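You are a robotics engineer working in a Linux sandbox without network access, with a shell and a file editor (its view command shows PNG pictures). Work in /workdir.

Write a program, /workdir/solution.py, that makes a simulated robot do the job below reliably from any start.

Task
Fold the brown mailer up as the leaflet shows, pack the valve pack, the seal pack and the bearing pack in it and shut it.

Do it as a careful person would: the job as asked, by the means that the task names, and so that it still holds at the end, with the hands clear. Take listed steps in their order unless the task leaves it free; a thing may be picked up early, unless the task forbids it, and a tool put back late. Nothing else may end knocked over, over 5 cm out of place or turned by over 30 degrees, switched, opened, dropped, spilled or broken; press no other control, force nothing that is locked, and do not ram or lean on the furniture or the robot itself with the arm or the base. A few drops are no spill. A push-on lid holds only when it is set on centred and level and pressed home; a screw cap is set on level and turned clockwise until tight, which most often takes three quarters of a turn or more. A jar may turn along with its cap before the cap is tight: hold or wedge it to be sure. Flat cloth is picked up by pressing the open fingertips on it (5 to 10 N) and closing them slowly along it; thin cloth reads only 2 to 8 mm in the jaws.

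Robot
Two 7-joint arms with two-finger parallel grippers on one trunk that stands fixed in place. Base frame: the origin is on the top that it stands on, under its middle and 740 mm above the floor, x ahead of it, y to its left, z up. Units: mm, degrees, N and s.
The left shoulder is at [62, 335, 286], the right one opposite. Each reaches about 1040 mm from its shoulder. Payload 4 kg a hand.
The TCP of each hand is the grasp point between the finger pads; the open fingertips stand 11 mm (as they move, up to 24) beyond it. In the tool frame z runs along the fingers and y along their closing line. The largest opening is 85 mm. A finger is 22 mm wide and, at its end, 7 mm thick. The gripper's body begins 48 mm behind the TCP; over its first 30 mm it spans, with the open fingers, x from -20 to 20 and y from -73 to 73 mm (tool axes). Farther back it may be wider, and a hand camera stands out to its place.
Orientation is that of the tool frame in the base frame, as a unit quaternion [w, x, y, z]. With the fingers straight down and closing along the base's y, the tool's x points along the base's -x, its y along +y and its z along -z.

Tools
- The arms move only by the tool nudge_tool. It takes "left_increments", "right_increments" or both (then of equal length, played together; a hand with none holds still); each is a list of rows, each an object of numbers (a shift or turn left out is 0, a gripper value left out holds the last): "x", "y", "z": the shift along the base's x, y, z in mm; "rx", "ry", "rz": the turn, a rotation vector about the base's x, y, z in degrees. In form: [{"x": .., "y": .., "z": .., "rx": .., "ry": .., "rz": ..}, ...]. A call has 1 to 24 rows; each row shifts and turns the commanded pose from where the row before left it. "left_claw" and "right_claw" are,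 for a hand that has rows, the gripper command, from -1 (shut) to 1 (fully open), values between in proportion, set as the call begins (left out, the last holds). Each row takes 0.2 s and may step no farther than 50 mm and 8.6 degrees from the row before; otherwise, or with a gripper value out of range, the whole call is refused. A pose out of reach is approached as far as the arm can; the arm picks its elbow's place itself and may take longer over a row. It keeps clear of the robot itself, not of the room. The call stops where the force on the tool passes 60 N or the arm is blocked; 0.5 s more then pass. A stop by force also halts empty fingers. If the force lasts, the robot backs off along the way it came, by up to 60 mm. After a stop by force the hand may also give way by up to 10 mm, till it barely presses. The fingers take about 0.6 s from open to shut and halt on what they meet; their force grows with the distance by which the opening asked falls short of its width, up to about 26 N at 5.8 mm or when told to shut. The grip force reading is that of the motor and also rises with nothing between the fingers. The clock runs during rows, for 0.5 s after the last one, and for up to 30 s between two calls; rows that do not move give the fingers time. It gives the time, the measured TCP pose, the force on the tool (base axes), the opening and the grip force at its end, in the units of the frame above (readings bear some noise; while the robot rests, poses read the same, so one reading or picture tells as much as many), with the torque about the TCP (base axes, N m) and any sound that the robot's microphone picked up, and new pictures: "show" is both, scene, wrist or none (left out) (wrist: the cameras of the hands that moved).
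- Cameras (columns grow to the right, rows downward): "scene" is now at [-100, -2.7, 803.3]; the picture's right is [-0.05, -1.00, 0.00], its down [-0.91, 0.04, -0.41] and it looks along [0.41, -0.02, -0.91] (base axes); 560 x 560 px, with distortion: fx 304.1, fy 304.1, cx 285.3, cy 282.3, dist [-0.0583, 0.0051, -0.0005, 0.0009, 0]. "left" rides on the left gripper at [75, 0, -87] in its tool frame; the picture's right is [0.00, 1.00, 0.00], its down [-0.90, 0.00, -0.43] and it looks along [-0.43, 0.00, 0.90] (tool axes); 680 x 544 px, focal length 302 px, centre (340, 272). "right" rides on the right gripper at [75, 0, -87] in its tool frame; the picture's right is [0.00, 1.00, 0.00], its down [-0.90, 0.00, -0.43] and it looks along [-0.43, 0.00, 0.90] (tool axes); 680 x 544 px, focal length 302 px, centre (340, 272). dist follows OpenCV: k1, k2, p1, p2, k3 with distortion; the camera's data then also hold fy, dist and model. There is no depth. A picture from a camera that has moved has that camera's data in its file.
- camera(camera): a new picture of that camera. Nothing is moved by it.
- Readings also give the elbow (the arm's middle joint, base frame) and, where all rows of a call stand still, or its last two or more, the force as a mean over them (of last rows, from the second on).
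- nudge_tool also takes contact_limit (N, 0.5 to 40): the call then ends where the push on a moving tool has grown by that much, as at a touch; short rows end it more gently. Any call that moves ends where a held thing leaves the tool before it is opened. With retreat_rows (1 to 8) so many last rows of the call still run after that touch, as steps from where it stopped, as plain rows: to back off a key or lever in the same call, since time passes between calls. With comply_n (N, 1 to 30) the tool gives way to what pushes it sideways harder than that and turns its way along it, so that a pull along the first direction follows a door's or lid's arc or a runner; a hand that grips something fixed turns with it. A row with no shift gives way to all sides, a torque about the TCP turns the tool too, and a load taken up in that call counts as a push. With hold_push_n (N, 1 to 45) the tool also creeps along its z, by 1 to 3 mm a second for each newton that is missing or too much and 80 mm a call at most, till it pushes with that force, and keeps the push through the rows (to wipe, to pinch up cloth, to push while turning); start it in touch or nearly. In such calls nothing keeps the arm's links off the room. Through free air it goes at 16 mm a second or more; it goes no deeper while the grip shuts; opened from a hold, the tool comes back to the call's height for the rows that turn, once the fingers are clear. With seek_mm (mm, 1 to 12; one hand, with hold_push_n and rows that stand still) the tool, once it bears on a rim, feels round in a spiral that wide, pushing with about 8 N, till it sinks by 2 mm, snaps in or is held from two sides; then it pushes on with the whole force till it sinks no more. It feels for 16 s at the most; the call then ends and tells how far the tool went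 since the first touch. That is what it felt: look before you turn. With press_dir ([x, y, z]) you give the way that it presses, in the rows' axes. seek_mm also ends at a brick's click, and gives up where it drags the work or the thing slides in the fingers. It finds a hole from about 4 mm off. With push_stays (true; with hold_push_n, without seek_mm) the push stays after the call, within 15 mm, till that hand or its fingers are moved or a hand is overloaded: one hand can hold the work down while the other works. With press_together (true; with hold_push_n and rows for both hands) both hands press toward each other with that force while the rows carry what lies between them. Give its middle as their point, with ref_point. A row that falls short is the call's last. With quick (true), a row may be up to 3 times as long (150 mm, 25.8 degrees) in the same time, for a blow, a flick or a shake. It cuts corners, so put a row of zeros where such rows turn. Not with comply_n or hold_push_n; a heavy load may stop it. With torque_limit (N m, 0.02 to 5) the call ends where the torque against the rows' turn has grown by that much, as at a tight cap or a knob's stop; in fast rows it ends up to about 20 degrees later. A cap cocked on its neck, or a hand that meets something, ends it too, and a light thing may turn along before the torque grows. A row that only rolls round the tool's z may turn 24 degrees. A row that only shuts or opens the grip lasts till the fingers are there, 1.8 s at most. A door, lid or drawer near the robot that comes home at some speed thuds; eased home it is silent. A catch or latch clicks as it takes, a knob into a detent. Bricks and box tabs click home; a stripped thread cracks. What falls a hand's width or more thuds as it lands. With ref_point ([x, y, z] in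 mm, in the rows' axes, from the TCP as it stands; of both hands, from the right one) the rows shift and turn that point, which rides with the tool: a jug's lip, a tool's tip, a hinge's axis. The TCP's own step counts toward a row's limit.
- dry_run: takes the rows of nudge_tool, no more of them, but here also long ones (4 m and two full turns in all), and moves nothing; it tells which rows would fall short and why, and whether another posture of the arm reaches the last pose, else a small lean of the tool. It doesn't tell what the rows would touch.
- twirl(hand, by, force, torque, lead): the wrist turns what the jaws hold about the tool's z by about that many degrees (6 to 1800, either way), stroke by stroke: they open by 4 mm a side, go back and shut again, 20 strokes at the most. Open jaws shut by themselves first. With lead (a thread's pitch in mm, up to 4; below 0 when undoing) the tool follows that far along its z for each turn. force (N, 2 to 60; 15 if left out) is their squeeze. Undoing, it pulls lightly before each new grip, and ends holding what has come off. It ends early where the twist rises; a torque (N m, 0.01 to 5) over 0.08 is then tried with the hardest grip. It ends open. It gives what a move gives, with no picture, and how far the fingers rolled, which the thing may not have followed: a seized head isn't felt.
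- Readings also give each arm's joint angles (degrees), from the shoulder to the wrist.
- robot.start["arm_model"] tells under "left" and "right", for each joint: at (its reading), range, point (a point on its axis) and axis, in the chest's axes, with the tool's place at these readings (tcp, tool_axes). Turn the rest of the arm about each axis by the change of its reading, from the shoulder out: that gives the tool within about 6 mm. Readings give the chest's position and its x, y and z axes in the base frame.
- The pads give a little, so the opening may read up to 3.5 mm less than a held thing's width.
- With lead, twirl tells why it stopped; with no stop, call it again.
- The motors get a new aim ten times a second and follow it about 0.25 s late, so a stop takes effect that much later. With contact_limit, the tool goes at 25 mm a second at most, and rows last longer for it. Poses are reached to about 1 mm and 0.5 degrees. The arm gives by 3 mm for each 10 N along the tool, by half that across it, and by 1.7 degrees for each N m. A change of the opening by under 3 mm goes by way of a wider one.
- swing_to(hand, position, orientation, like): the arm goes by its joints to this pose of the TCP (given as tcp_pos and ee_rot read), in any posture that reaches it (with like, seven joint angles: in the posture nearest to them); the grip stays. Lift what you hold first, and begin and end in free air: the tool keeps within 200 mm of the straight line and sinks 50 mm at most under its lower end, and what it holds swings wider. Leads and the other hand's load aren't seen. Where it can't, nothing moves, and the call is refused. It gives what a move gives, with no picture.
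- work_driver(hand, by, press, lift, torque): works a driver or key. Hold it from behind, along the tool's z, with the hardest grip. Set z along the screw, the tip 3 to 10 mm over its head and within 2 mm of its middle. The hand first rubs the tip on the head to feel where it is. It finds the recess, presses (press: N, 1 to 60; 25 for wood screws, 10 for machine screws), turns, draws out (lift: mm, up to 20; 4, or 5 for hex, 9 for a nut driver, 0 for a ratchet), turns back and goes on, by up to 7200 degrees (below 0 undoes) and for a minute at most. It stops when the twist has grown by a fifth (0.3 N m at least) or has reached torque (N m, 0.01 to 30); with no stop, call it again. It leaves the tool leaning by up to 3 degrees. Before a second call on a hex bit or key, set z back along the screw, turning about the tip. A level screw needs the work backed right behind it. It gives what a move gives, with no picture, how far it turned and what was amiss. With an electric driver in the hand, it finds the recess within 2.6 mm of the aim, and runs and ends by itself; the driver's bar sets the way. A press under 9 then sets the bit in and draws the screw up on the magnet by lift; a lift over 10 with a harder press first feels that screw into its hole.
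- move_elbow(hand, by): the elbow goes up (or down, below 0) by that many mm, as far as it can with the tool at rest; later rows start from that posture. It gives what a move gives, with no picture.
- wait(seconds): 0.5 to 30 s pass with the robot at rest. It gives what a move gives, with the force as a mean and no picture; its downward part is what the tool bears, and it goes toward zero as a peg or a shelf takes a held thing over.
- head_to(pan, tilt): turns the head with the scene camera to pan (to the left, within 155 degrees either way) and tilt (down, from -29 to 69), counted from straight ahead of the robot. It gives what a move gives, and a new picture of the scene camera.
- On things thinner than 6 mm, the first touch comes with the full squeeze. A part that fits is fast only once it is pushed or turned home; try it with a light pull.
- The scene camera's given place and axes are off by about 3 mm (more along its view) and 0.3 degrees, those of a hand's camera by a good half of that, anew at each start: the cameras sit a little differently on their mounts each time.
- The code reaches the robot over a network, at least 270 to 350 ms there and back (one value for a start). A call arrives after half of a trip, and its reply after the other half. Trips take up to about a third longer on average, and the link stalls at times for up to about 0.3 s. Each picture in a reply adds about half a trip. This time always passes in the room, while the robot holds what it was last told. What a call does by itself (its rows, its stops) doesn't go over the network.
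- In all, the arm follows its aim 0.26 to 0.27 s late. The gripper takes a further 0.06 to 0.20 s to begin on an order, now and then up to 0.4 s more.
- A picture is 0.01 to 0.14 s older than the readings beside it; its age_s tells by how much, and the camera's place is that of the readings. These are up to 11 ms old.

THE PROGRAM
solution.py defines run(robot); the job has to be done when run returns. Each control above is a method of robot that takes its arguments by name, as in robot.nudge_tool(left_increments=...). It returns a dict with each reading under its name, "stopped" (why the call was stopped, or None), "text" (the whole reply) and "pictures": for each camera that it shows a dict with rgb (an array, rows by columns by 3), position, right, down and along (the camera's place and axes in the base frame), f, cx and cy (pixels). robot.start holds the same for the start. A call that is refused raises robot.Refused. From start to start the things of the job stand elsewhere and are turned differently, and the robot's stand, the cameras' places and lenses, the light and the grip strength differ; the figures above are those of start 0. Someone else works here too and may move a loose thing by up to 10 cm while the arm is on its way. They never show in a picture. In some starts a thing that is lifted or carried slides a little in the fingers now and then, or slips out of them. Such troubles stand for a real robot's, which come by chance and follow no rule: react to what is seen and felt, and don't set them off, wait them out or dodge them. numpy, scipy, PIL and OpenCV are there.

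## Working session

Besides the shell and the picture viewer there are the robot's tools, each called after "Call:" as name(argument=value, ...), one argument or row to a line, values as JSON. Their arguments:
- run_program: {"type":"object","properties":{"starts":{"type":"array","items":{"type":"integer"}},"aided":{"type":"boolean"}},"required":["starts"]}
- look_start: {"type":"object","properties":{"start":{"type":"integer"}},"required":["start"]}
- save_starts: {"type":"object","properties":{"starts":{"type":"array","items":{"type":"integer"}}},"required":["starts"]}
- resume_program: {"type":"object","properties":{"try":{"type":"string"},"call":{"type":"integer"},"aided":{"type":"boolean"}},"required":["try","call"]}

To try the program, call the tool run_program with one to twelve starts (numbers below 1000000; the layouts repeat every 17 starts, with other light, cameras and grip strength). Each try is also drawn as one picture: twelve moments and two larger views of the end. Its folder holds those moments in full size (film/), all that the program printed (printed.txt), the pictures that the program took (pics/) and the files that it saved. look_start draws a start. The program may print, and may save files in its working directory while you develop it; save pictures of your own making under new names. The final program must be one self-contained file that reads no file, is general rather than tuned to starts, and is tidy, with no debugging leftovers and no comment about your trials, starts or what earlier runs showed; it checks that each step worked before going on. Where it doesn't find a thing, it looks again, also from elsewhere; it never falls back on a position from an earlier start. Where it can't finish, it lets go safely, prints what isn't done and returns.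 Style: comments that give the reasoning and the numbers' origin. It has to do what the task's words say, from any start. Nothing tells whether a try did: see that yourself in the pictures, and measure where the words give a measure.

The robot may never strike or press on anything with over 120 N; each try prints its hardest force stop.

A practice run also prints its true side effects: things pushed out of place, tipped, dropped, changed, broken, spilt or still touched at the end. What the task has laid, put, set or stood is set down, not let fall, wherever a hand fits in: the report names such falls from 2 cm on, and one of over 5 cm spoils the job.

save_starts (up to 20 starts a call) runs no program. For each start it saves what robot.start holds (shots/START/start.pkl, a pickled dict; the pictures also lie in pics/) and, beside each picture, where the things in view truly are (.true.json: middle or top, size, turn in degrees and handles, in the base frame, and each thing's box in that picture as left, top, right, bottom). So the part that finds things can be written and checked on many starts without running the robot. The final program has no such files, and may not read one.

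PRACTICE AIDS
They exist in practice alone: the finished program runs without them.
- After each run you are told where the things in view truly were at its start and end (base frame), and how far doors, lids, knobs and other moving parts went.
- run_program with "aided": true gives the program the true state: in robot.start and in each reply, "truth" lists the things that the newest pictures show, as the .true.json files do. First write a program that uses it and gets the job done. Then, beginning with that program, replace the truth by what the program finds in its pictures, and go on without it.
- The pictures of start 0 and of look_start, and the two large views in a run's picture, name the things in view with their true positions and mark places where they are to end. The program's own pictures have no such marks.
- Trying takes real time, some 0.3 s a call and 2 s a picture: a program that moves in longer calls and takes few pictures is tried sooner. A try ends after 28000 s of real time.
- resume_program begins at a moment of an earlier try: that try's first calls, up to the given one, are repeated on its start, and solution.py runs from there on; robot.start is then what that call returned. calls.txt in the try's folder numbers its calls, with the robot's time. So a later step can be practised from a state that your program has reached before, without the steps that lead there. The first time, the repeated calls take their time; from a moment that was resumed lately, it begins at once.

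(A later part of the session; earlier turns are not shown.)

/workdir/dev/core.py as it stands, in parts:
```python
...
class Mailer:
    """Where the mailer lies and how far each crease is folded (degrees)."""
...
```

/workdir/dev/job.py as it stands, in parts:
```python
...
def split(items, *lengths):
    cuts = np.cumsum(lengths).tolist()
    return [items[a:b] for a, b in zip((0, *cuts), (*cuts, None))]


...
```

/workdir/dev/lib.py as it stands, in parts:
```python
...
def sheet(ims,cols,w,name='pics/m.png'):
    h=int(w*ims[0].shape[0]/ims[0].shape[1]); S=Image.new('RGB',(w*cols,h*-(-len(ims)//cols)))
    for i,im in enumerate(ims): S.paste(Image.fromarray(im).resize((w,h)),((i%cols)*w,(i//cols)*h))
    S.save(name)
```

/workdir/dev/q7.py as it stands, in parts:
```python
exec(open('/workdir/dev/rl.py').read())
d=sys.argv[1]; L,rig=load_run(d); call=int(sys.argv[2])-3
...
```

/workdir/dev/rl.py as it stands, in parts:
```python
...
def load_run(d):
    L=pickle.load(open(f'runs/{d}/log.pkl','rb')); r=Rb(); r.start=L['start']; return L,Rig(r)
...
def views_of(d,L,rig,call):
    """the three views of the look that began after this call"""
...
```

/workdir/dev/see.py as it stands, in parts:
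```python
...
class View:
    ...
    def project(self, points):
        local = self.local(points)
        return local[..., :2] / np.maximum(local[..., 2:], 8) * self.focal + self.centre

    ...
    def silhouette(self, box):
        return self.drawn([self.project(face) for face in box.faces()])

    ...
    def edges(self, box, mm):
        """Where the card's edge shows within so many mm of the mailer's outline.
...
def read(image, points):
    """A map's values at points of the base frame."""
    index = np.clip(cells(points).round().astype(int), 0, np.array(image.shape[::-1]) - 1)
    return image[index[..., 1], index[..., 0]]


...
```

```bash
cd /workdir; cat > dev/q14.py <<'E'
exec(open('/workdir/dev/rl.py').read())
rows=[]
for a in sys.argv[1:]:
    d,c=a.split(':'); L,rig=load_run(d); lk,eyes,views=views_of(d,L,rig,int(c)-3); T=Mailer(*lk['true'])
    print({k:round(v) for k,v in lk['doubts'].items()}); print({k:(round(lk['guess'][3][k]),round(lk['fit'][3][k]),round(T.folds[k])) for k in T.folds if abs(lk['guess'][3][k]-T.folds[k])>3 or abs(lk['fit'][3][k]-T.folds[k])>3})
    for v in views:
        im=v.rgb.copy(); im[v.hidden]//=2; im[(v.silhouette(T)>0)&~v.hidden&~v.card]=(255,0,255); z=1
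        if v.camera=='scene': z=2; im=cv2.resize(im,None,fx=2,fy=2)
        p,panel,way,out,sc=v.edges(T,18)
        for q,w,o in zip(p,way,out):
            a_,b_=(v.project(q)*z).round().astype(int),(v.project(q+w*o)*z).round().astype(int)
            cv2.line(im,tuple(a_.tolist()),tuple(b_.tolist()),(0,255,255) if abs(o)<2.5 else (255,0,0),2)
        if z==2: m=(v.project(T.origin)*2).astype(int); im=im[max(m[1]-272,0):,max(m[0]-340,0):][:544,:680]
        rows.append(cv2.resize(im,(680,544)))
sheet(rows,3,600)
E
python3 dev/q14.py 050_start0:228 050_start5:195
```

```text
{'front': 4, 'back': 4, ('inner', 1): 4, ('outer', 1): 4, ('inner', -1): 9, ('outer', -1): 9}
{('outer', 1): (49, 38, 46), ('inner', 1): (39, 42, 46), ('inner', -1): (42, 57, 42)}
{'front': 4, 'back': 4, ('back ear', -1): 15}
{'back': (71, 73, 79), ('back ear', -1): (78, 8, 85)}
```

View /workdir/pics/m.png

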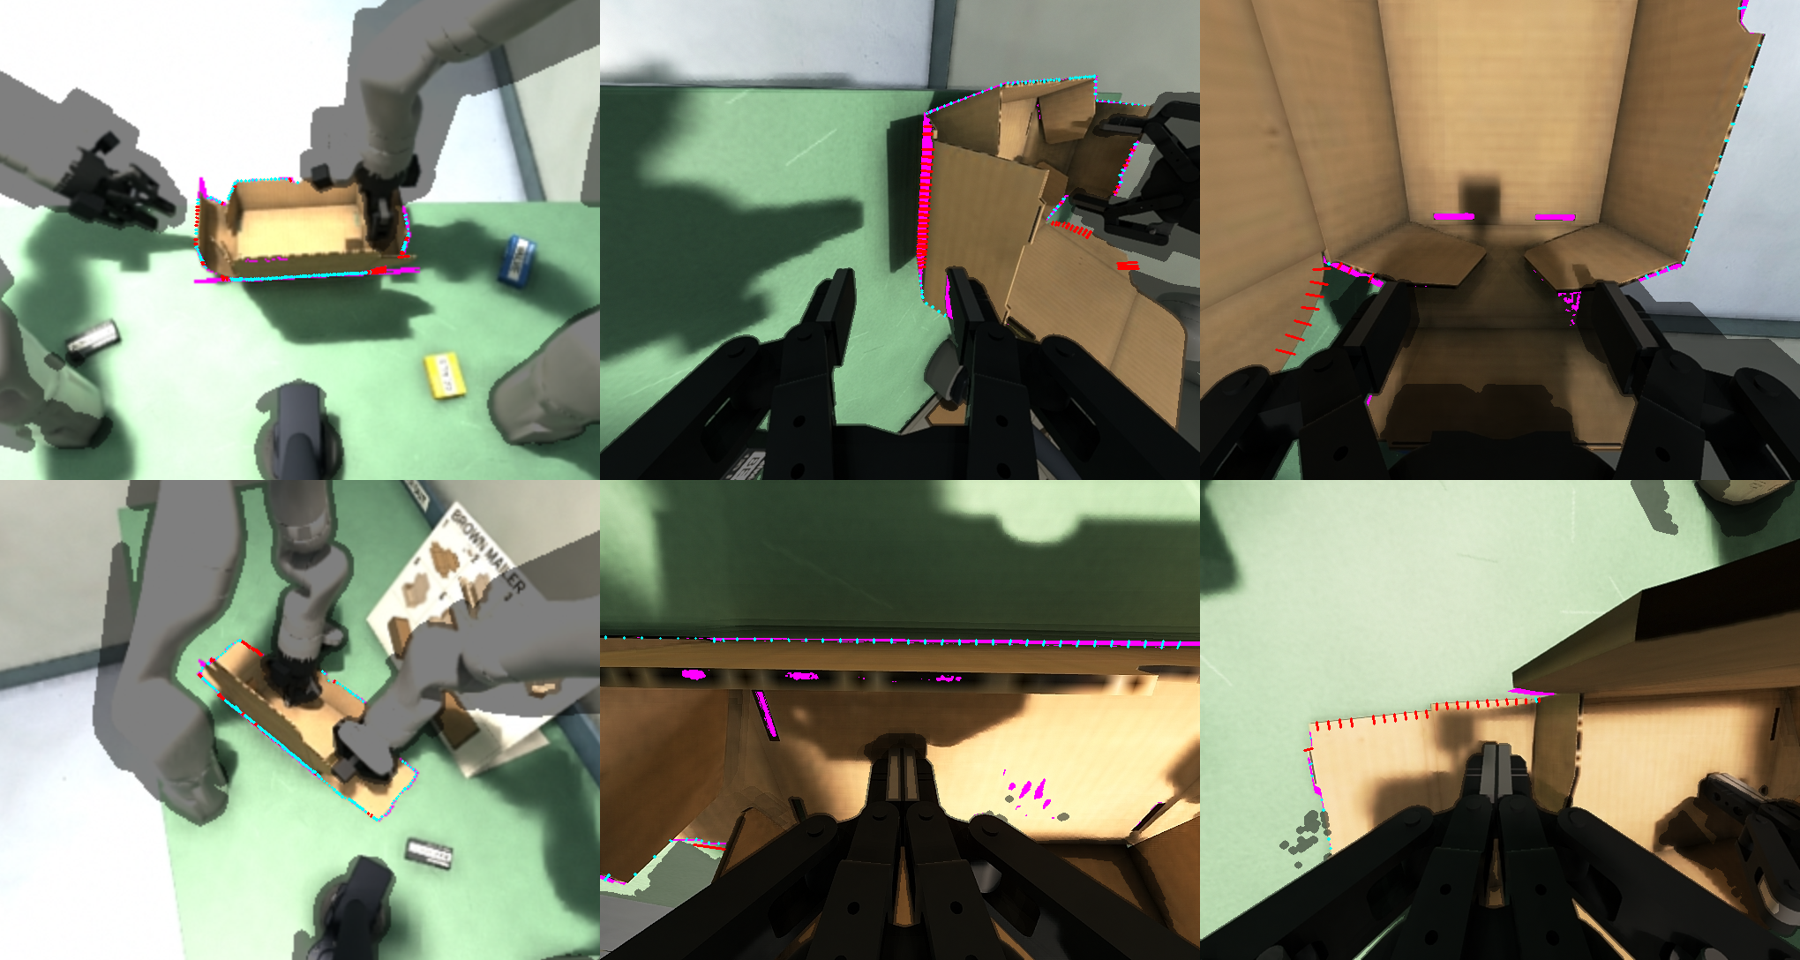

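```bash
cd /workdir; wc -l dev/*.py | tail -40
```

```text
     3 dev/mkreh.py
    74 dev/mock.py
     8 dev/p1.py
     9 dev/p2.py
    10 dev/p3.py
   241 dev/place.py
   482 dev/plans.py
     9 dev/q1.py
    14 dev/q10.py
    10 dev/q11.py
    14 dev/q12.py
    11 dev/q13.py
    15 dev/q14.py
    13 dev/q2.py
    22 dev/q3.py
     9 dev/q4.py
     8 dev/q5.py
    23 dev/q6.py
     3 dev/q7.py
     8 dev/q8.py
     6 dev/q9.py
    21 dev/rect.py
   363 dev/rig.py
    35 dev/rl.py
   141 dev/scene.py
   446 dev/see.py
     2 dev/sub.py
    19 dev/t1.py
     9 dev/t2.py
    16 dev/t3.py
    14 dev/t4.py
    12 dev/t5.py
    12 dev/t6.py
    10 dev/t7.py
    20 dev/top.py
    19 dev/v1.py
    13 dev/v2.py
    13 dev/v3.py
    14 dev/v4.py
  3812 total
```

```bash
cd /workdir; cat dev/job.py
```

```text
# ----------------------------------------------------------------- the job

def split(items, *lengths):
    cuts = np.cumsum(lengths).tolist()
    return [items[a:b] for a, b in zip((0, *cuts), (*cuts, None))]


def bent_apart(one, other, panels):
    """How far these panels' corners lie from where they are in the other state, in the mailer frame."""
    return max((np.linalg.norm(one.on(name, PANEL_POINTS[name]) - other.on(name, PANEL_POINTS[name]), axis=1).max()
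                for name in panels), default=0)


# The front wall can be gripped from 40 degrees on; the back wall counts as raised from 55.
RAISED = {"front": 40, "back": 55}


class Job:
    def __init__(self, robot):
        self.rig = Rig(robot)
        self.scene = Scene(self.rig)
        self.chooser = self.hold = self.taken = self.before = self.set_at = None
        self.clicks = 0

    # -- what all steps share

    def holds_so(self, hand, hold):
        """Whether the hand is holding just so already. An overload ends its press."""
        return (hand in self.rig.pressing and self.rig.force(hand)[2] > hold.newtons / 2
                and max(gap(self.hold.poses[-1], hold.poses[-1])) < 0.5)

    def approach(self, step):
        """Bring one hand to the start of the best plan that it can get to, and the other over the place to hold."""
        rig, box = self.rig, self.scene.box
        for way in self.chooser.pairings(step, box, self.holds_so)[:8]:
            helper = OTHER[way.hand]
            goals = {way.hand: box.place(way.plan.poses[0])}
            if not self.holds_so(helper, way.hold):
                goals[helper] = box.place(way.hold.poses[0])
            self.let_go(goals)
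            if rig.go(goals, self.scene.cloud(), {way.hand: way.plan.opening, helper: way.hold.opening}):
                return way
        raise Slip("the arms find no way to work together")

    def hold_down(self, hand, hold):
        rig, box = self.rig, self.scene.box
        for pose, jaws in zip(hold.poses[1:], hold.jaws[1:]):
            rig.stroke(hand, [box.place(pose)], jaws, step=15)
        if hold.opening == GRIP_JAWS:
            self.check_card(hand)
        rig.press(hand, hold.newtons)
        self.hold = hold
        self.scene.expect(hold.folds)

    def begin(self, make, *part):
        """Get ready for a step; gives the working hand, its plan and its path.

        The step is planned anew if a look from close by shows the mailer to lie otherwise."""
        scene = self.scene
        for _ in range(3):
            planned = scene.box
            step = make(planned, *part)
            way = self.approach(step)
            off = apart(planned, scene.look())
            if off > 40:
                raise Slip("the mailer lies elsewhere")
            if off < 12 and bent_apart(planned, scene.box, step.folds) < 6:
                break
        if OTHER[way.hand] not in self.rig.pressing:
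            self.hold_down(OTHER[way.hand], way.hold)
            scene.look()
        self.before = scene.box
        scene.expect(step.folds)
        return way.hand, way.plan, [scene.box.place(pose) for pose in way.plan.poses]

    def check_card(self, hand):
        """Card reads about 3 mm in the jaws."""
        self.rig.gripping.add(hand)
        if not 1 < self.rig.width(hand) < 6:
            raise Slip("the fingers missed the card")

    def take(self, hand, pose):
        self.rig.stroke(hand, [pose], step=25)
        self.rig.move(hand, [pose], 0)
        self.check_card(hand)

    def let_go(self, hands=HANDS):
        rig = self.rig
        for hand in rig.gripping & set(hands):
            rig.gripping.discard(hand)
            at = rig.pose(hand)
            rig.move(hand, [at] * 2 + [drawn(at, 45)], GRIP_JAWS + 8)

    def attempt(self, action, *part):
        """Do an action, as far as it goes, and look what came of it."""
        with contextlib.suppress(Slip):
            action(*part)
            return self.scene.look()
        self.let_go()
        return self.scene.look()

    def insist(self, panel, aim, least, action, *part):
        """Repeat an action till the panel rests at the aim; in the end the least will do."""
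        for _ in range(4):
            if self.attempt(action, *part).folds[panel] >= aim:
                return
        if self.scene.box.folds[panel] < least:
            raise Trouble("a panel does not stay folded")

    # -- front and back walls

    def raise_long_walls(self):
        scene = self.scene
        scene.survey()
        self.chooser = Chooser(self.rig, scene.room)
        work, tip = self.chooser.places(scene.box)
        self.clear_way(work, tip)
        for _ in range(14):
            box = scene.box
            tipped = box.folds["back"] > RAISED["back"]
            if tipped and apart(box, work) < 20:
                return self.insist("front", 72, 62, self.overfold)
            if box.folds["front"] > RAISED["front"]:
                self.attempt(self.haul, None if tipped else tip, work)
            elif tipped or box.folds["front"] or self.chooser.direct_way(box, tip):
                self.attempt(self.prise, "front")
            else:
                self.attempt(self.swing, tip)
        raise Trouble("the long walls do not come up")

    def swing(self, goal):
        found = self.chooser.swing(self.scene.box, goal)
        if not found:
            raise Trouble("there is no room to work on the mailer")
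        pivot, angle, _ = found
        hand, _, path = self.begin(swinging, pivot, angle)
        self.scene.box = swung(self.scene.box, pivot, angle)
        self.rig.stroke(hand, path[1:], step=22)

    def prise(self, panel):
        """The finger comes down lightly on the table, and is pushed on against the edge till it has its bite."""
        rig = self.rig
        hand, plan, (_, low, *path) = self.begin(prising_up, panel)
        push, deeper = self.scene.box.axes @ plan.push, 0
        rig.brace(OTHER[hand], self.hold.newtons, 0.45 * BITE_N * push)
        rig.stroke(hand, [low], rest=1)
        bearing, height = rig.force(hand)[2], min(rig.point(hand, END + corner)[2] for corner in FINGERTIP)
        lift = (bearing - 2.5) / 3 if bearing > 1.5 else -np.clip(height + 0.5, 0.5, 2.5)
        *arc, off = [shifted(pose, lift * W) for pose in path]
        for _ in range(4):
            rig.stroke(hand, [shifted(arc[0], deeper * push)], step=6, rest=2)
            # Friction on the table is no part of the bite.
            missing = BITE_N + rig.force(hand) @ push + 0.5 * max(rig.force(hand)[2], 0)
            if abs(missing) < 3.5 or self.before.folds[panel] >= 6:
                break
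            deeper += np.clip(missing / 1.5, -3, 5)
        else:
            if missing > BITE_N / 2:
                rig.move(hand, [shifted(low, 15 * W)])
                raise Slip("no edge was felt")
        rig.stroke(hand, [shifted(pose, deeper * max(cos(angle), 0) * push) for pose, angle in zip(arc, PRISED)])
        rig.stroke(hand, [off])

    def haul(self, tip, work):
        """With the front wall in hand: to the tipping place, the floor tipped, on to the work place; as far as one grip serves."""
        rig, scene, chooser = self.rig, self.scene, self.chooser
        planned = scene.box
        for tow in chooser.hauls(planned, tip, work):
            hand, poses = tow.grip.hand, tow.grip.plan.poses
            if rig.go({hand: planned.place(poses[0]), OTHER[hand]: tow.aside}, scene.cloud(), {hand: CARRY_JAWS}):
                break
        else:
            raise Trouble("no arm can move the mailer")
        if apart(planned, scene.look()) > 12:
            return
        scene.expect({"front": CARRIED})
        self.take(hand, scene.box.place(poses[1]))
        # The wall's edge sticks on a pad as the jaws draw it upright, so the grip ends up to 6 mm short.
        short = np.clip(rig.pose(hand)[0][2] - poses[1][0][2], 0, 8) * W @ poses[1][1]
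        poses = [shifted(pose, pose[1] @ short) for pose in poses]
        tow = tow._replace(grip=tow.grip._replace(plan=tow.grip.plan._replace(poses=poses)))
        try:
            self.drag(tow)
            if tow.grip.hold:
                self.tip_floor(tow.grip)
                tow = chooser.tow(scene.box, work, [tow.grip], AT_A_PINCH)
                if tow and rig.go({OTHER[hand]: tow.aside}, scene.cloud()):
                    self.drag(tow)
        finally:
            scene.expect({"front": 58})
        _, bending, easing, _ = split(self.in_hand(hand, poses), 2, 4, 3)
        rig.stroke(hand, bending, rest=8)
        rig.stroke(hand, easing)
        self.let_go()

    def in_hand(self, hand, poses):
        """The path of a grip on the front wall, shifted to where the hand has it now."""
        path = [self.scene.box.place(pose) for pose in poses]
        return [shifted(pose, (self.rig.aim[hand][0] - path[1][0]) * (1, 1, 0)) for pose in path]

    def drag(self, tow):
        """The wall is lifted by 1 mm on the way, which eases the friction."""
        path = [state.place(tow.grip.plan.poses[1]) for state in tow.way]
        self.scene.box = self.scene.box.moved(tow.way[-1].x, tow.way[-1].y, tow.way[-1].yaw)
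        self.rig.stroke(tow.grip.hand, [shifted(pose, W) for pose in path[1:]] + path[-1:], step=25)

    def tip_floor(self, grip):
        """The other hand holds the back wall flat till the floor stands upright.

        From there the floor itself pins the crease to the table, as a strut
        with 14 N, and can go on to 141 degrees."""
        rig, scene, hand, helper = self.rig, self.scene, grip.hand, OTHER[grip.hand]
        if not rig.go({helper: scene.look().place(grip.hold.poses[0])}, scene.cloud(), {helper: 0}):
            raise Slip("the other hand cannot get to the lid")
        box = scene.look()
        self.hold_down(helper, grip.hold)
        _, up, over, back = split(self.in_hand(hand, grip.plan.poses), 2 + len(LEFT_OFF), len(TIP_UP), len(TIP_OVER))
        scene.expect(self.chooser.tipping.folds)
        rig.stroke(hand, up + [shifted(up[-1], -3.5 * W)], rest=2)
        sink = 3.5 + np.clip((14 - rig.force(hand)[2]) / 3.3, -2, 3)
        rig.stroke(hand, [shifted(up[-1], -sink * W)])
        upright = tipping_states(box)[len(TIP_UP) - 1]
        if not any(rig.go({helper: aside}, upright.to_base(upright.points())) for aside in self.chooser.waits(box, grip)):
            rig.stroke(hand, up[::-1] + back[-1:])
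            raise Slip("the other hand cannot leave the lid")
        rig.stroke(hand, [shifted(pose, -sink * share * W) for pose, share in zip(over, (1, 0.8, 0.5, 0, 0, 0))])
        rig.wait(CREEP)
        rig.stroke(hand, back)
        scene.expect({"front": CARRIED}, LOCKED * 2)
        scene.look()

    def overfold(self):
        hand, _, path = self.begin(overfolding)
        self.rig.stroke(hand, path[1:-4], rest=12)
        self.rig.stroke(hand, path[-4:])

    # -- ears and side walls

    def fold_ears(self):
        for ear in EARS:
            self.insist(ear, 70, 58, self.fold_ear, ear)

    def fold_ear(self, ear):
        # It may have been bent back against something as its wall rose.
        self.scene.doubts[ear] = MOVED
        hand, _, path = self.begin(ear_folding, ear)
        self.rig.stroke(hand, path[1:-3], rest=3)
        self.rig.stroke(hand, path[-3:])

    def raise_outer_walls(self):
        for s in (1, -1):
            self.raise_outer_wall(s)

    def raise_outer_wall(self, s):
        """The outer wall is lifted by the inner one, which can be gripped once it stands at 42 degrees to the table."""
        for _ in range(6):
            if sum(self.scene.box.folds[name, s] for name in ("outer", "top", "inner")) < 42:
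                self.attempt(self.prise, ("inner", s))
            elif self.attempt(self.bend, outer_lifting, s).folds["outer", s] >= 38:
                return
        if self.scene.box.folds["outer", s] < 28:
            raise Trouble("an outer wall does not stay up")

    def bend(self, make, *part):
        """Grip an end panel, take it round, wait a moment and ease it back."""
        hand, _, path = self.begin(make, *part)
        self.take(hand, path[1])
        self.rig.stroke(hand, path[2:-3], rest=3)
        self.rig.stroke(hand, path[-3:])
        self.let_go([hand])

    def roll_inner_walls(self):
        """Each of a wall's two tabs clicks home. Failing the clicks, a wall that stays upright by itself is locked too."""
        for s in (1, -1):
            self.clicks = 0
            for _ in range(4):
                self.attempt(self.roll, s)
                if self.clicks >= 2:
                    break
            else:
                if self.scene.box.folds["outer", s] < 82:
                    raise Trouble("an inner wall does not stay in its slots")
                self.expect_locked(s)

    def expect_locked(self, s):
        self.scene.expect(UPRIGHT | {ear: min(self.scene.box.folds[ear], 100) for ear in EARS}, 3)
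        self.scene.expect(side_folds(s, 90, 180) | {ear: 90 for ear in EARS if ear[1] == s}, LOCKED)

    def roll(self, s):
        """Only a full pinch brings the tabs over their slots, but it also jams them: the jaws ease while the palm presses."""
        rig, scene = self.rig, self.scene
        free = scene.box
        hand, _, path = self.begin(rolling, s)
        scene.box = self.before
        _, bending, closing, pinching = split(path, 1, 6, 5)
        try:
            if min(scene.box.folds[name] for name in UPRIGHT) < 80:
                raise Slip("the long walls were not drawn upright")
            rig.stroke(hand, bending, step=20)
            rig.stroke(hand, closing)
            for pose, jaws in zip(pinching, (*ROLL_JAWS[1:-1], 0)):
                rig.stroke(hand, [pose] * 2, jaws)
            for jaws in (0, 6, 9.5) * 2:
                rig.move(hand, [rig.aim[hand]], jaws, rest=6, hold_push_n=45, press_dir=[0, 0, -1])
                self.clicks += rig.reply["text"].count("click")
                if self.clicks >= 2:
                    break
        finally:
            at = rig.pose(hand)
            rig.move(hand, [shifted(at, 4 * W)] * 2 + [shifted(at, 80 * W - 12 * free.axes[:, 1])], 25 if self.clicks >= 2 else 50)
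            if self.clicks >= 2:
                self.expect_locked(s)
            else:
                rig.lift_off(OTHER[hand], 25)
                scene.expect({name: free.folds[name] for name in self.hold.folds} | side_folds(s, 55, 75))

    # -- packs

    def clear_way(self, work, tip):
        """Set packs aside that the card would sweep along, or that lie where the hands will work."""
        scene = self.scene
        box = scene.box
        way = self.chooser.direct_way(box, tip) or (self.chooser.swing(box, tip) or [[]])[-1]
        self.taken = swept_by([box, *way, *towed(tip, work)], 12) | swept_by([work.folded({"back": 90})], 40)
        for name, pack in list(scene.packs.items()):
            if read(self.taken, pack.points()).any():
                with contextlib.suppress(Trouble):
                    self.carry(name, self.spare_places)
                if name not in scene.packs:
                    scene.search(name)
        scene.look()

    def spare_places(self, name):
        others = [cv2.convexHull(pack.corners(15)[:, :2].astype(np.float32))[:, 0] for n, pack in self.scene.packs.items() if n != name]
        return self.chooser.spare_places(self.scene.packs[name], self.taken | painted(others))

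    def berths(self, name):
        return [berth(self.scene.box, name, self.scene.packs[name].size[1])]

    def pack_all(self):
        for name in BERTHS:
            self.pack(name)

    def pack(self, name):
        """A pack that no arm can both grip and set in its berth is first moved to where it can be gripped upright."""
        scene = self.scene
        for _ in range(7):
            if name not in scene.packs and not scene.search(name):
                raise Trouble(f"the {name} is not in sight")
            if stowed(scene.packs[name], scene.box):
                del scene.packs[name]
                return
            direct = self.chooser.carries(scene.packs[name], self.berths(name), scene.box)
            with contextlib.suppress(Slip):
                self.carry(name, self.berths if direct else self.spare_places)
        raise Trouble(f"the {name} could not be brought into the box")

    def reach_over(self, name, targets):
        """Hover over a pack and see it from there; gives the hand, its grasp and the target."""
        rig, scene = self.rig, self.scene
        for _ in range(4):
            pack = scene.packs[name]
            for hand, grasp, target in self.chooser.carries(pack, targets(name), scene.box)[:8]:
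                over, above = (shifted(within(pose, grasp.poses[0]), HOVER * W) for pose in (pack.pose(), target))
                aside = rig.parked(OTHER[hand], rig.survey(hand, stack([over, above]), grasp.opening)[1])
                if (aside and rig.can_carry(hand, over, above, aside, scene.cloud(without=name))
                        and rig.go({hand: over, OTHER[hand]: aside}, scene.cloud(), {hand: grasp.opening})):
                    break
            else:
                raise Trouble(f"no arm can move the {name}")
            seen = scene.search(name, pack)
            if not seen:
                break
            # A pack looks the same from both ends.
            spin = wrap(2 * (seen.yaw - pack.yaw)) / 2
            scene.packs[name] = seen._replace(yaw=pack.yaw + spin)
            if seen.size == pack.size and abs(spin) < 15 and np.linalg.norm(within(seen.pose(), grasp.poses[0])[0] - rig.pose(hand)[0] + HOVER * W) < 25:
                return hand, grasp, target
        raise Slip(f"the {name} was lost from sight")

    def carry(self, name, targets):
        rig, scene = self.rig, self.scene
        hand, grasp, target = self.reach_over(name, targets)
        pack = scene.packs.pop(name)
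        take = within(pack.pose(), grasp.poses[0])

        def check():
            if abs(rig.width(hand) - grasp.jaws[0]) > 8:
                raise Slip(f"the {name} is not in the hand")

        try:
            rig.stroke(hand, [shifted(take, 28 * W)], step=30)
            rig.stroke(hand, [take], step=5, contact_limit=6)
            rig.move(hand, [take] * 2, 0)
            rig.gripping.add(hand)
            rig.laden.add(hand)
            check()
            rig.stroke(hand, [shifted(take, HOVER * W)], step=30)
            check()
            if not rig.go({hand: shifted(within(target, grasp.poses[0]), HOVER * W)}, scene.cloud()):
                target = pack.pose()
            elif targets == self.berths:
                berth_in_box = scene.box.local(target)
                target = scene.look().place(berth_in_box)
            down = within(target, grasp.poses[0])
            rig.stroke(hand, [shifted(down, 68 * W)])
            check()
        finally:
            self.set_down(hand, grasp.jaws[0])
        # Where it was set down as planned, it need not be looked for.
        if self.set_at is not None and abs(self.set_at - down[0][2]) < 22:
            (x, y, _), axes = target
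            scene.packs[name] = pack._replace(x=x, y=y, yaw=np.degrees(np.arctan2(axes[1, 0], axes[0, 0])))

    def set_down(self, hand, width):
        """Lower what the hand holds till it bears on something, open a little and rise."""
        rig = self.rig
        self.set_at = None
        if hand in rig.laden and rig.width(hand) > 12:
            rig.move(hand, [shifted(rig.aim[hand], -(rig.point(hand, reach(width) * W)[2] - 2) * W)], step=5, contact_limit=3)
            self.set_at = rig.pose(hand)[0][2] if rig.width(hand) > 12 else None
        rig.gripping.discard(hand)
        rig.laden.discard(hand)
        at = rig.pose(hand)
        rig.move(hand, [at] * 2 + [shifted(drawn(at, 25), 60 * W)], width + 10)

    # -- the lid

    def fold_flaps(self):
        for s in (1, -1):
            self.insist(("wing", s), 81, 72, self.fold_wing, s)
        self.insist("tuck", 45, 35, self.bend, tuck_folding)

    def fold_wing(self, s):
        """The finger goes on till the crease resists, and waits there while the card creeps."""
        rig = self.rig
        hand, _, path = self.begin(wing_folding, s)
        rig.stroke(hand, path[1:-3])
        rig.move(hand, [shifted(path[-4], -10 * self.before.axes @ self.before.panel("lid")[0][:, 2])], step=2, contact_limit=3.5)
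        rig.wait(CREEP)
        rig.stroke(hand, path[-3:])

    def shut_lid(self):
        for _ in range(3):
            box = self.attempt(self.shut)
            if box.folds["back"] + box.folds["lid"] > 174:
                return
        raise Trouble("the lid does not stay shut")

    def shut(self):
        rig, scene = self.rig, self.scene
        hand, _, path = self.begin(shutting)
        lowering, bending, entering, closing = split(path, 7, 3, 2)
        try:
            rig.stroke(hand, lowering, step=15)
            rig.stroke(hand, bending, step=15)
            rig.stroke(hand, entering, contact_limit=8)
            rig.stroke(hand, closing, step=15, rest=5)
        except Slip:
            scene.expect({"lid": 35, "tuck": 65})
            raise
        finally:
            rig.move(hand, [shifted(rig.pose(hand), 60 * W)], step=12)

    def finish(self):
        self.let_go()
        if self.scene.box:
            with contextlib.suppress(Slip):
                self.scene.park()


STAGES = [("raise the front and back walls", Job.raise_long_walls), ("fold the ears in", Job.fold_ears),
          ("raise the outer walls", Job.raise_outer_walls), ("roll the inner walls into their slots", Job.roll_inner_walls),
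          ("pack the three packs", Job.pack_all), ("fold the lid's wings and tuck flap", Job.fold_flaps),
          ("shut the lid", Job.shut_lid)]


def run(robot):
    job = Job(robot)
    for k, (_, stage) in enumerate(STAGES):
        try:
            stage(job)
        except (Trouble, robot.Refused) as why:
            print(f"Stopped: {why}. Not done: " + "; ".join(name for name, _ in STAGES[k:]) + ".")
            break
    job.finish()
```

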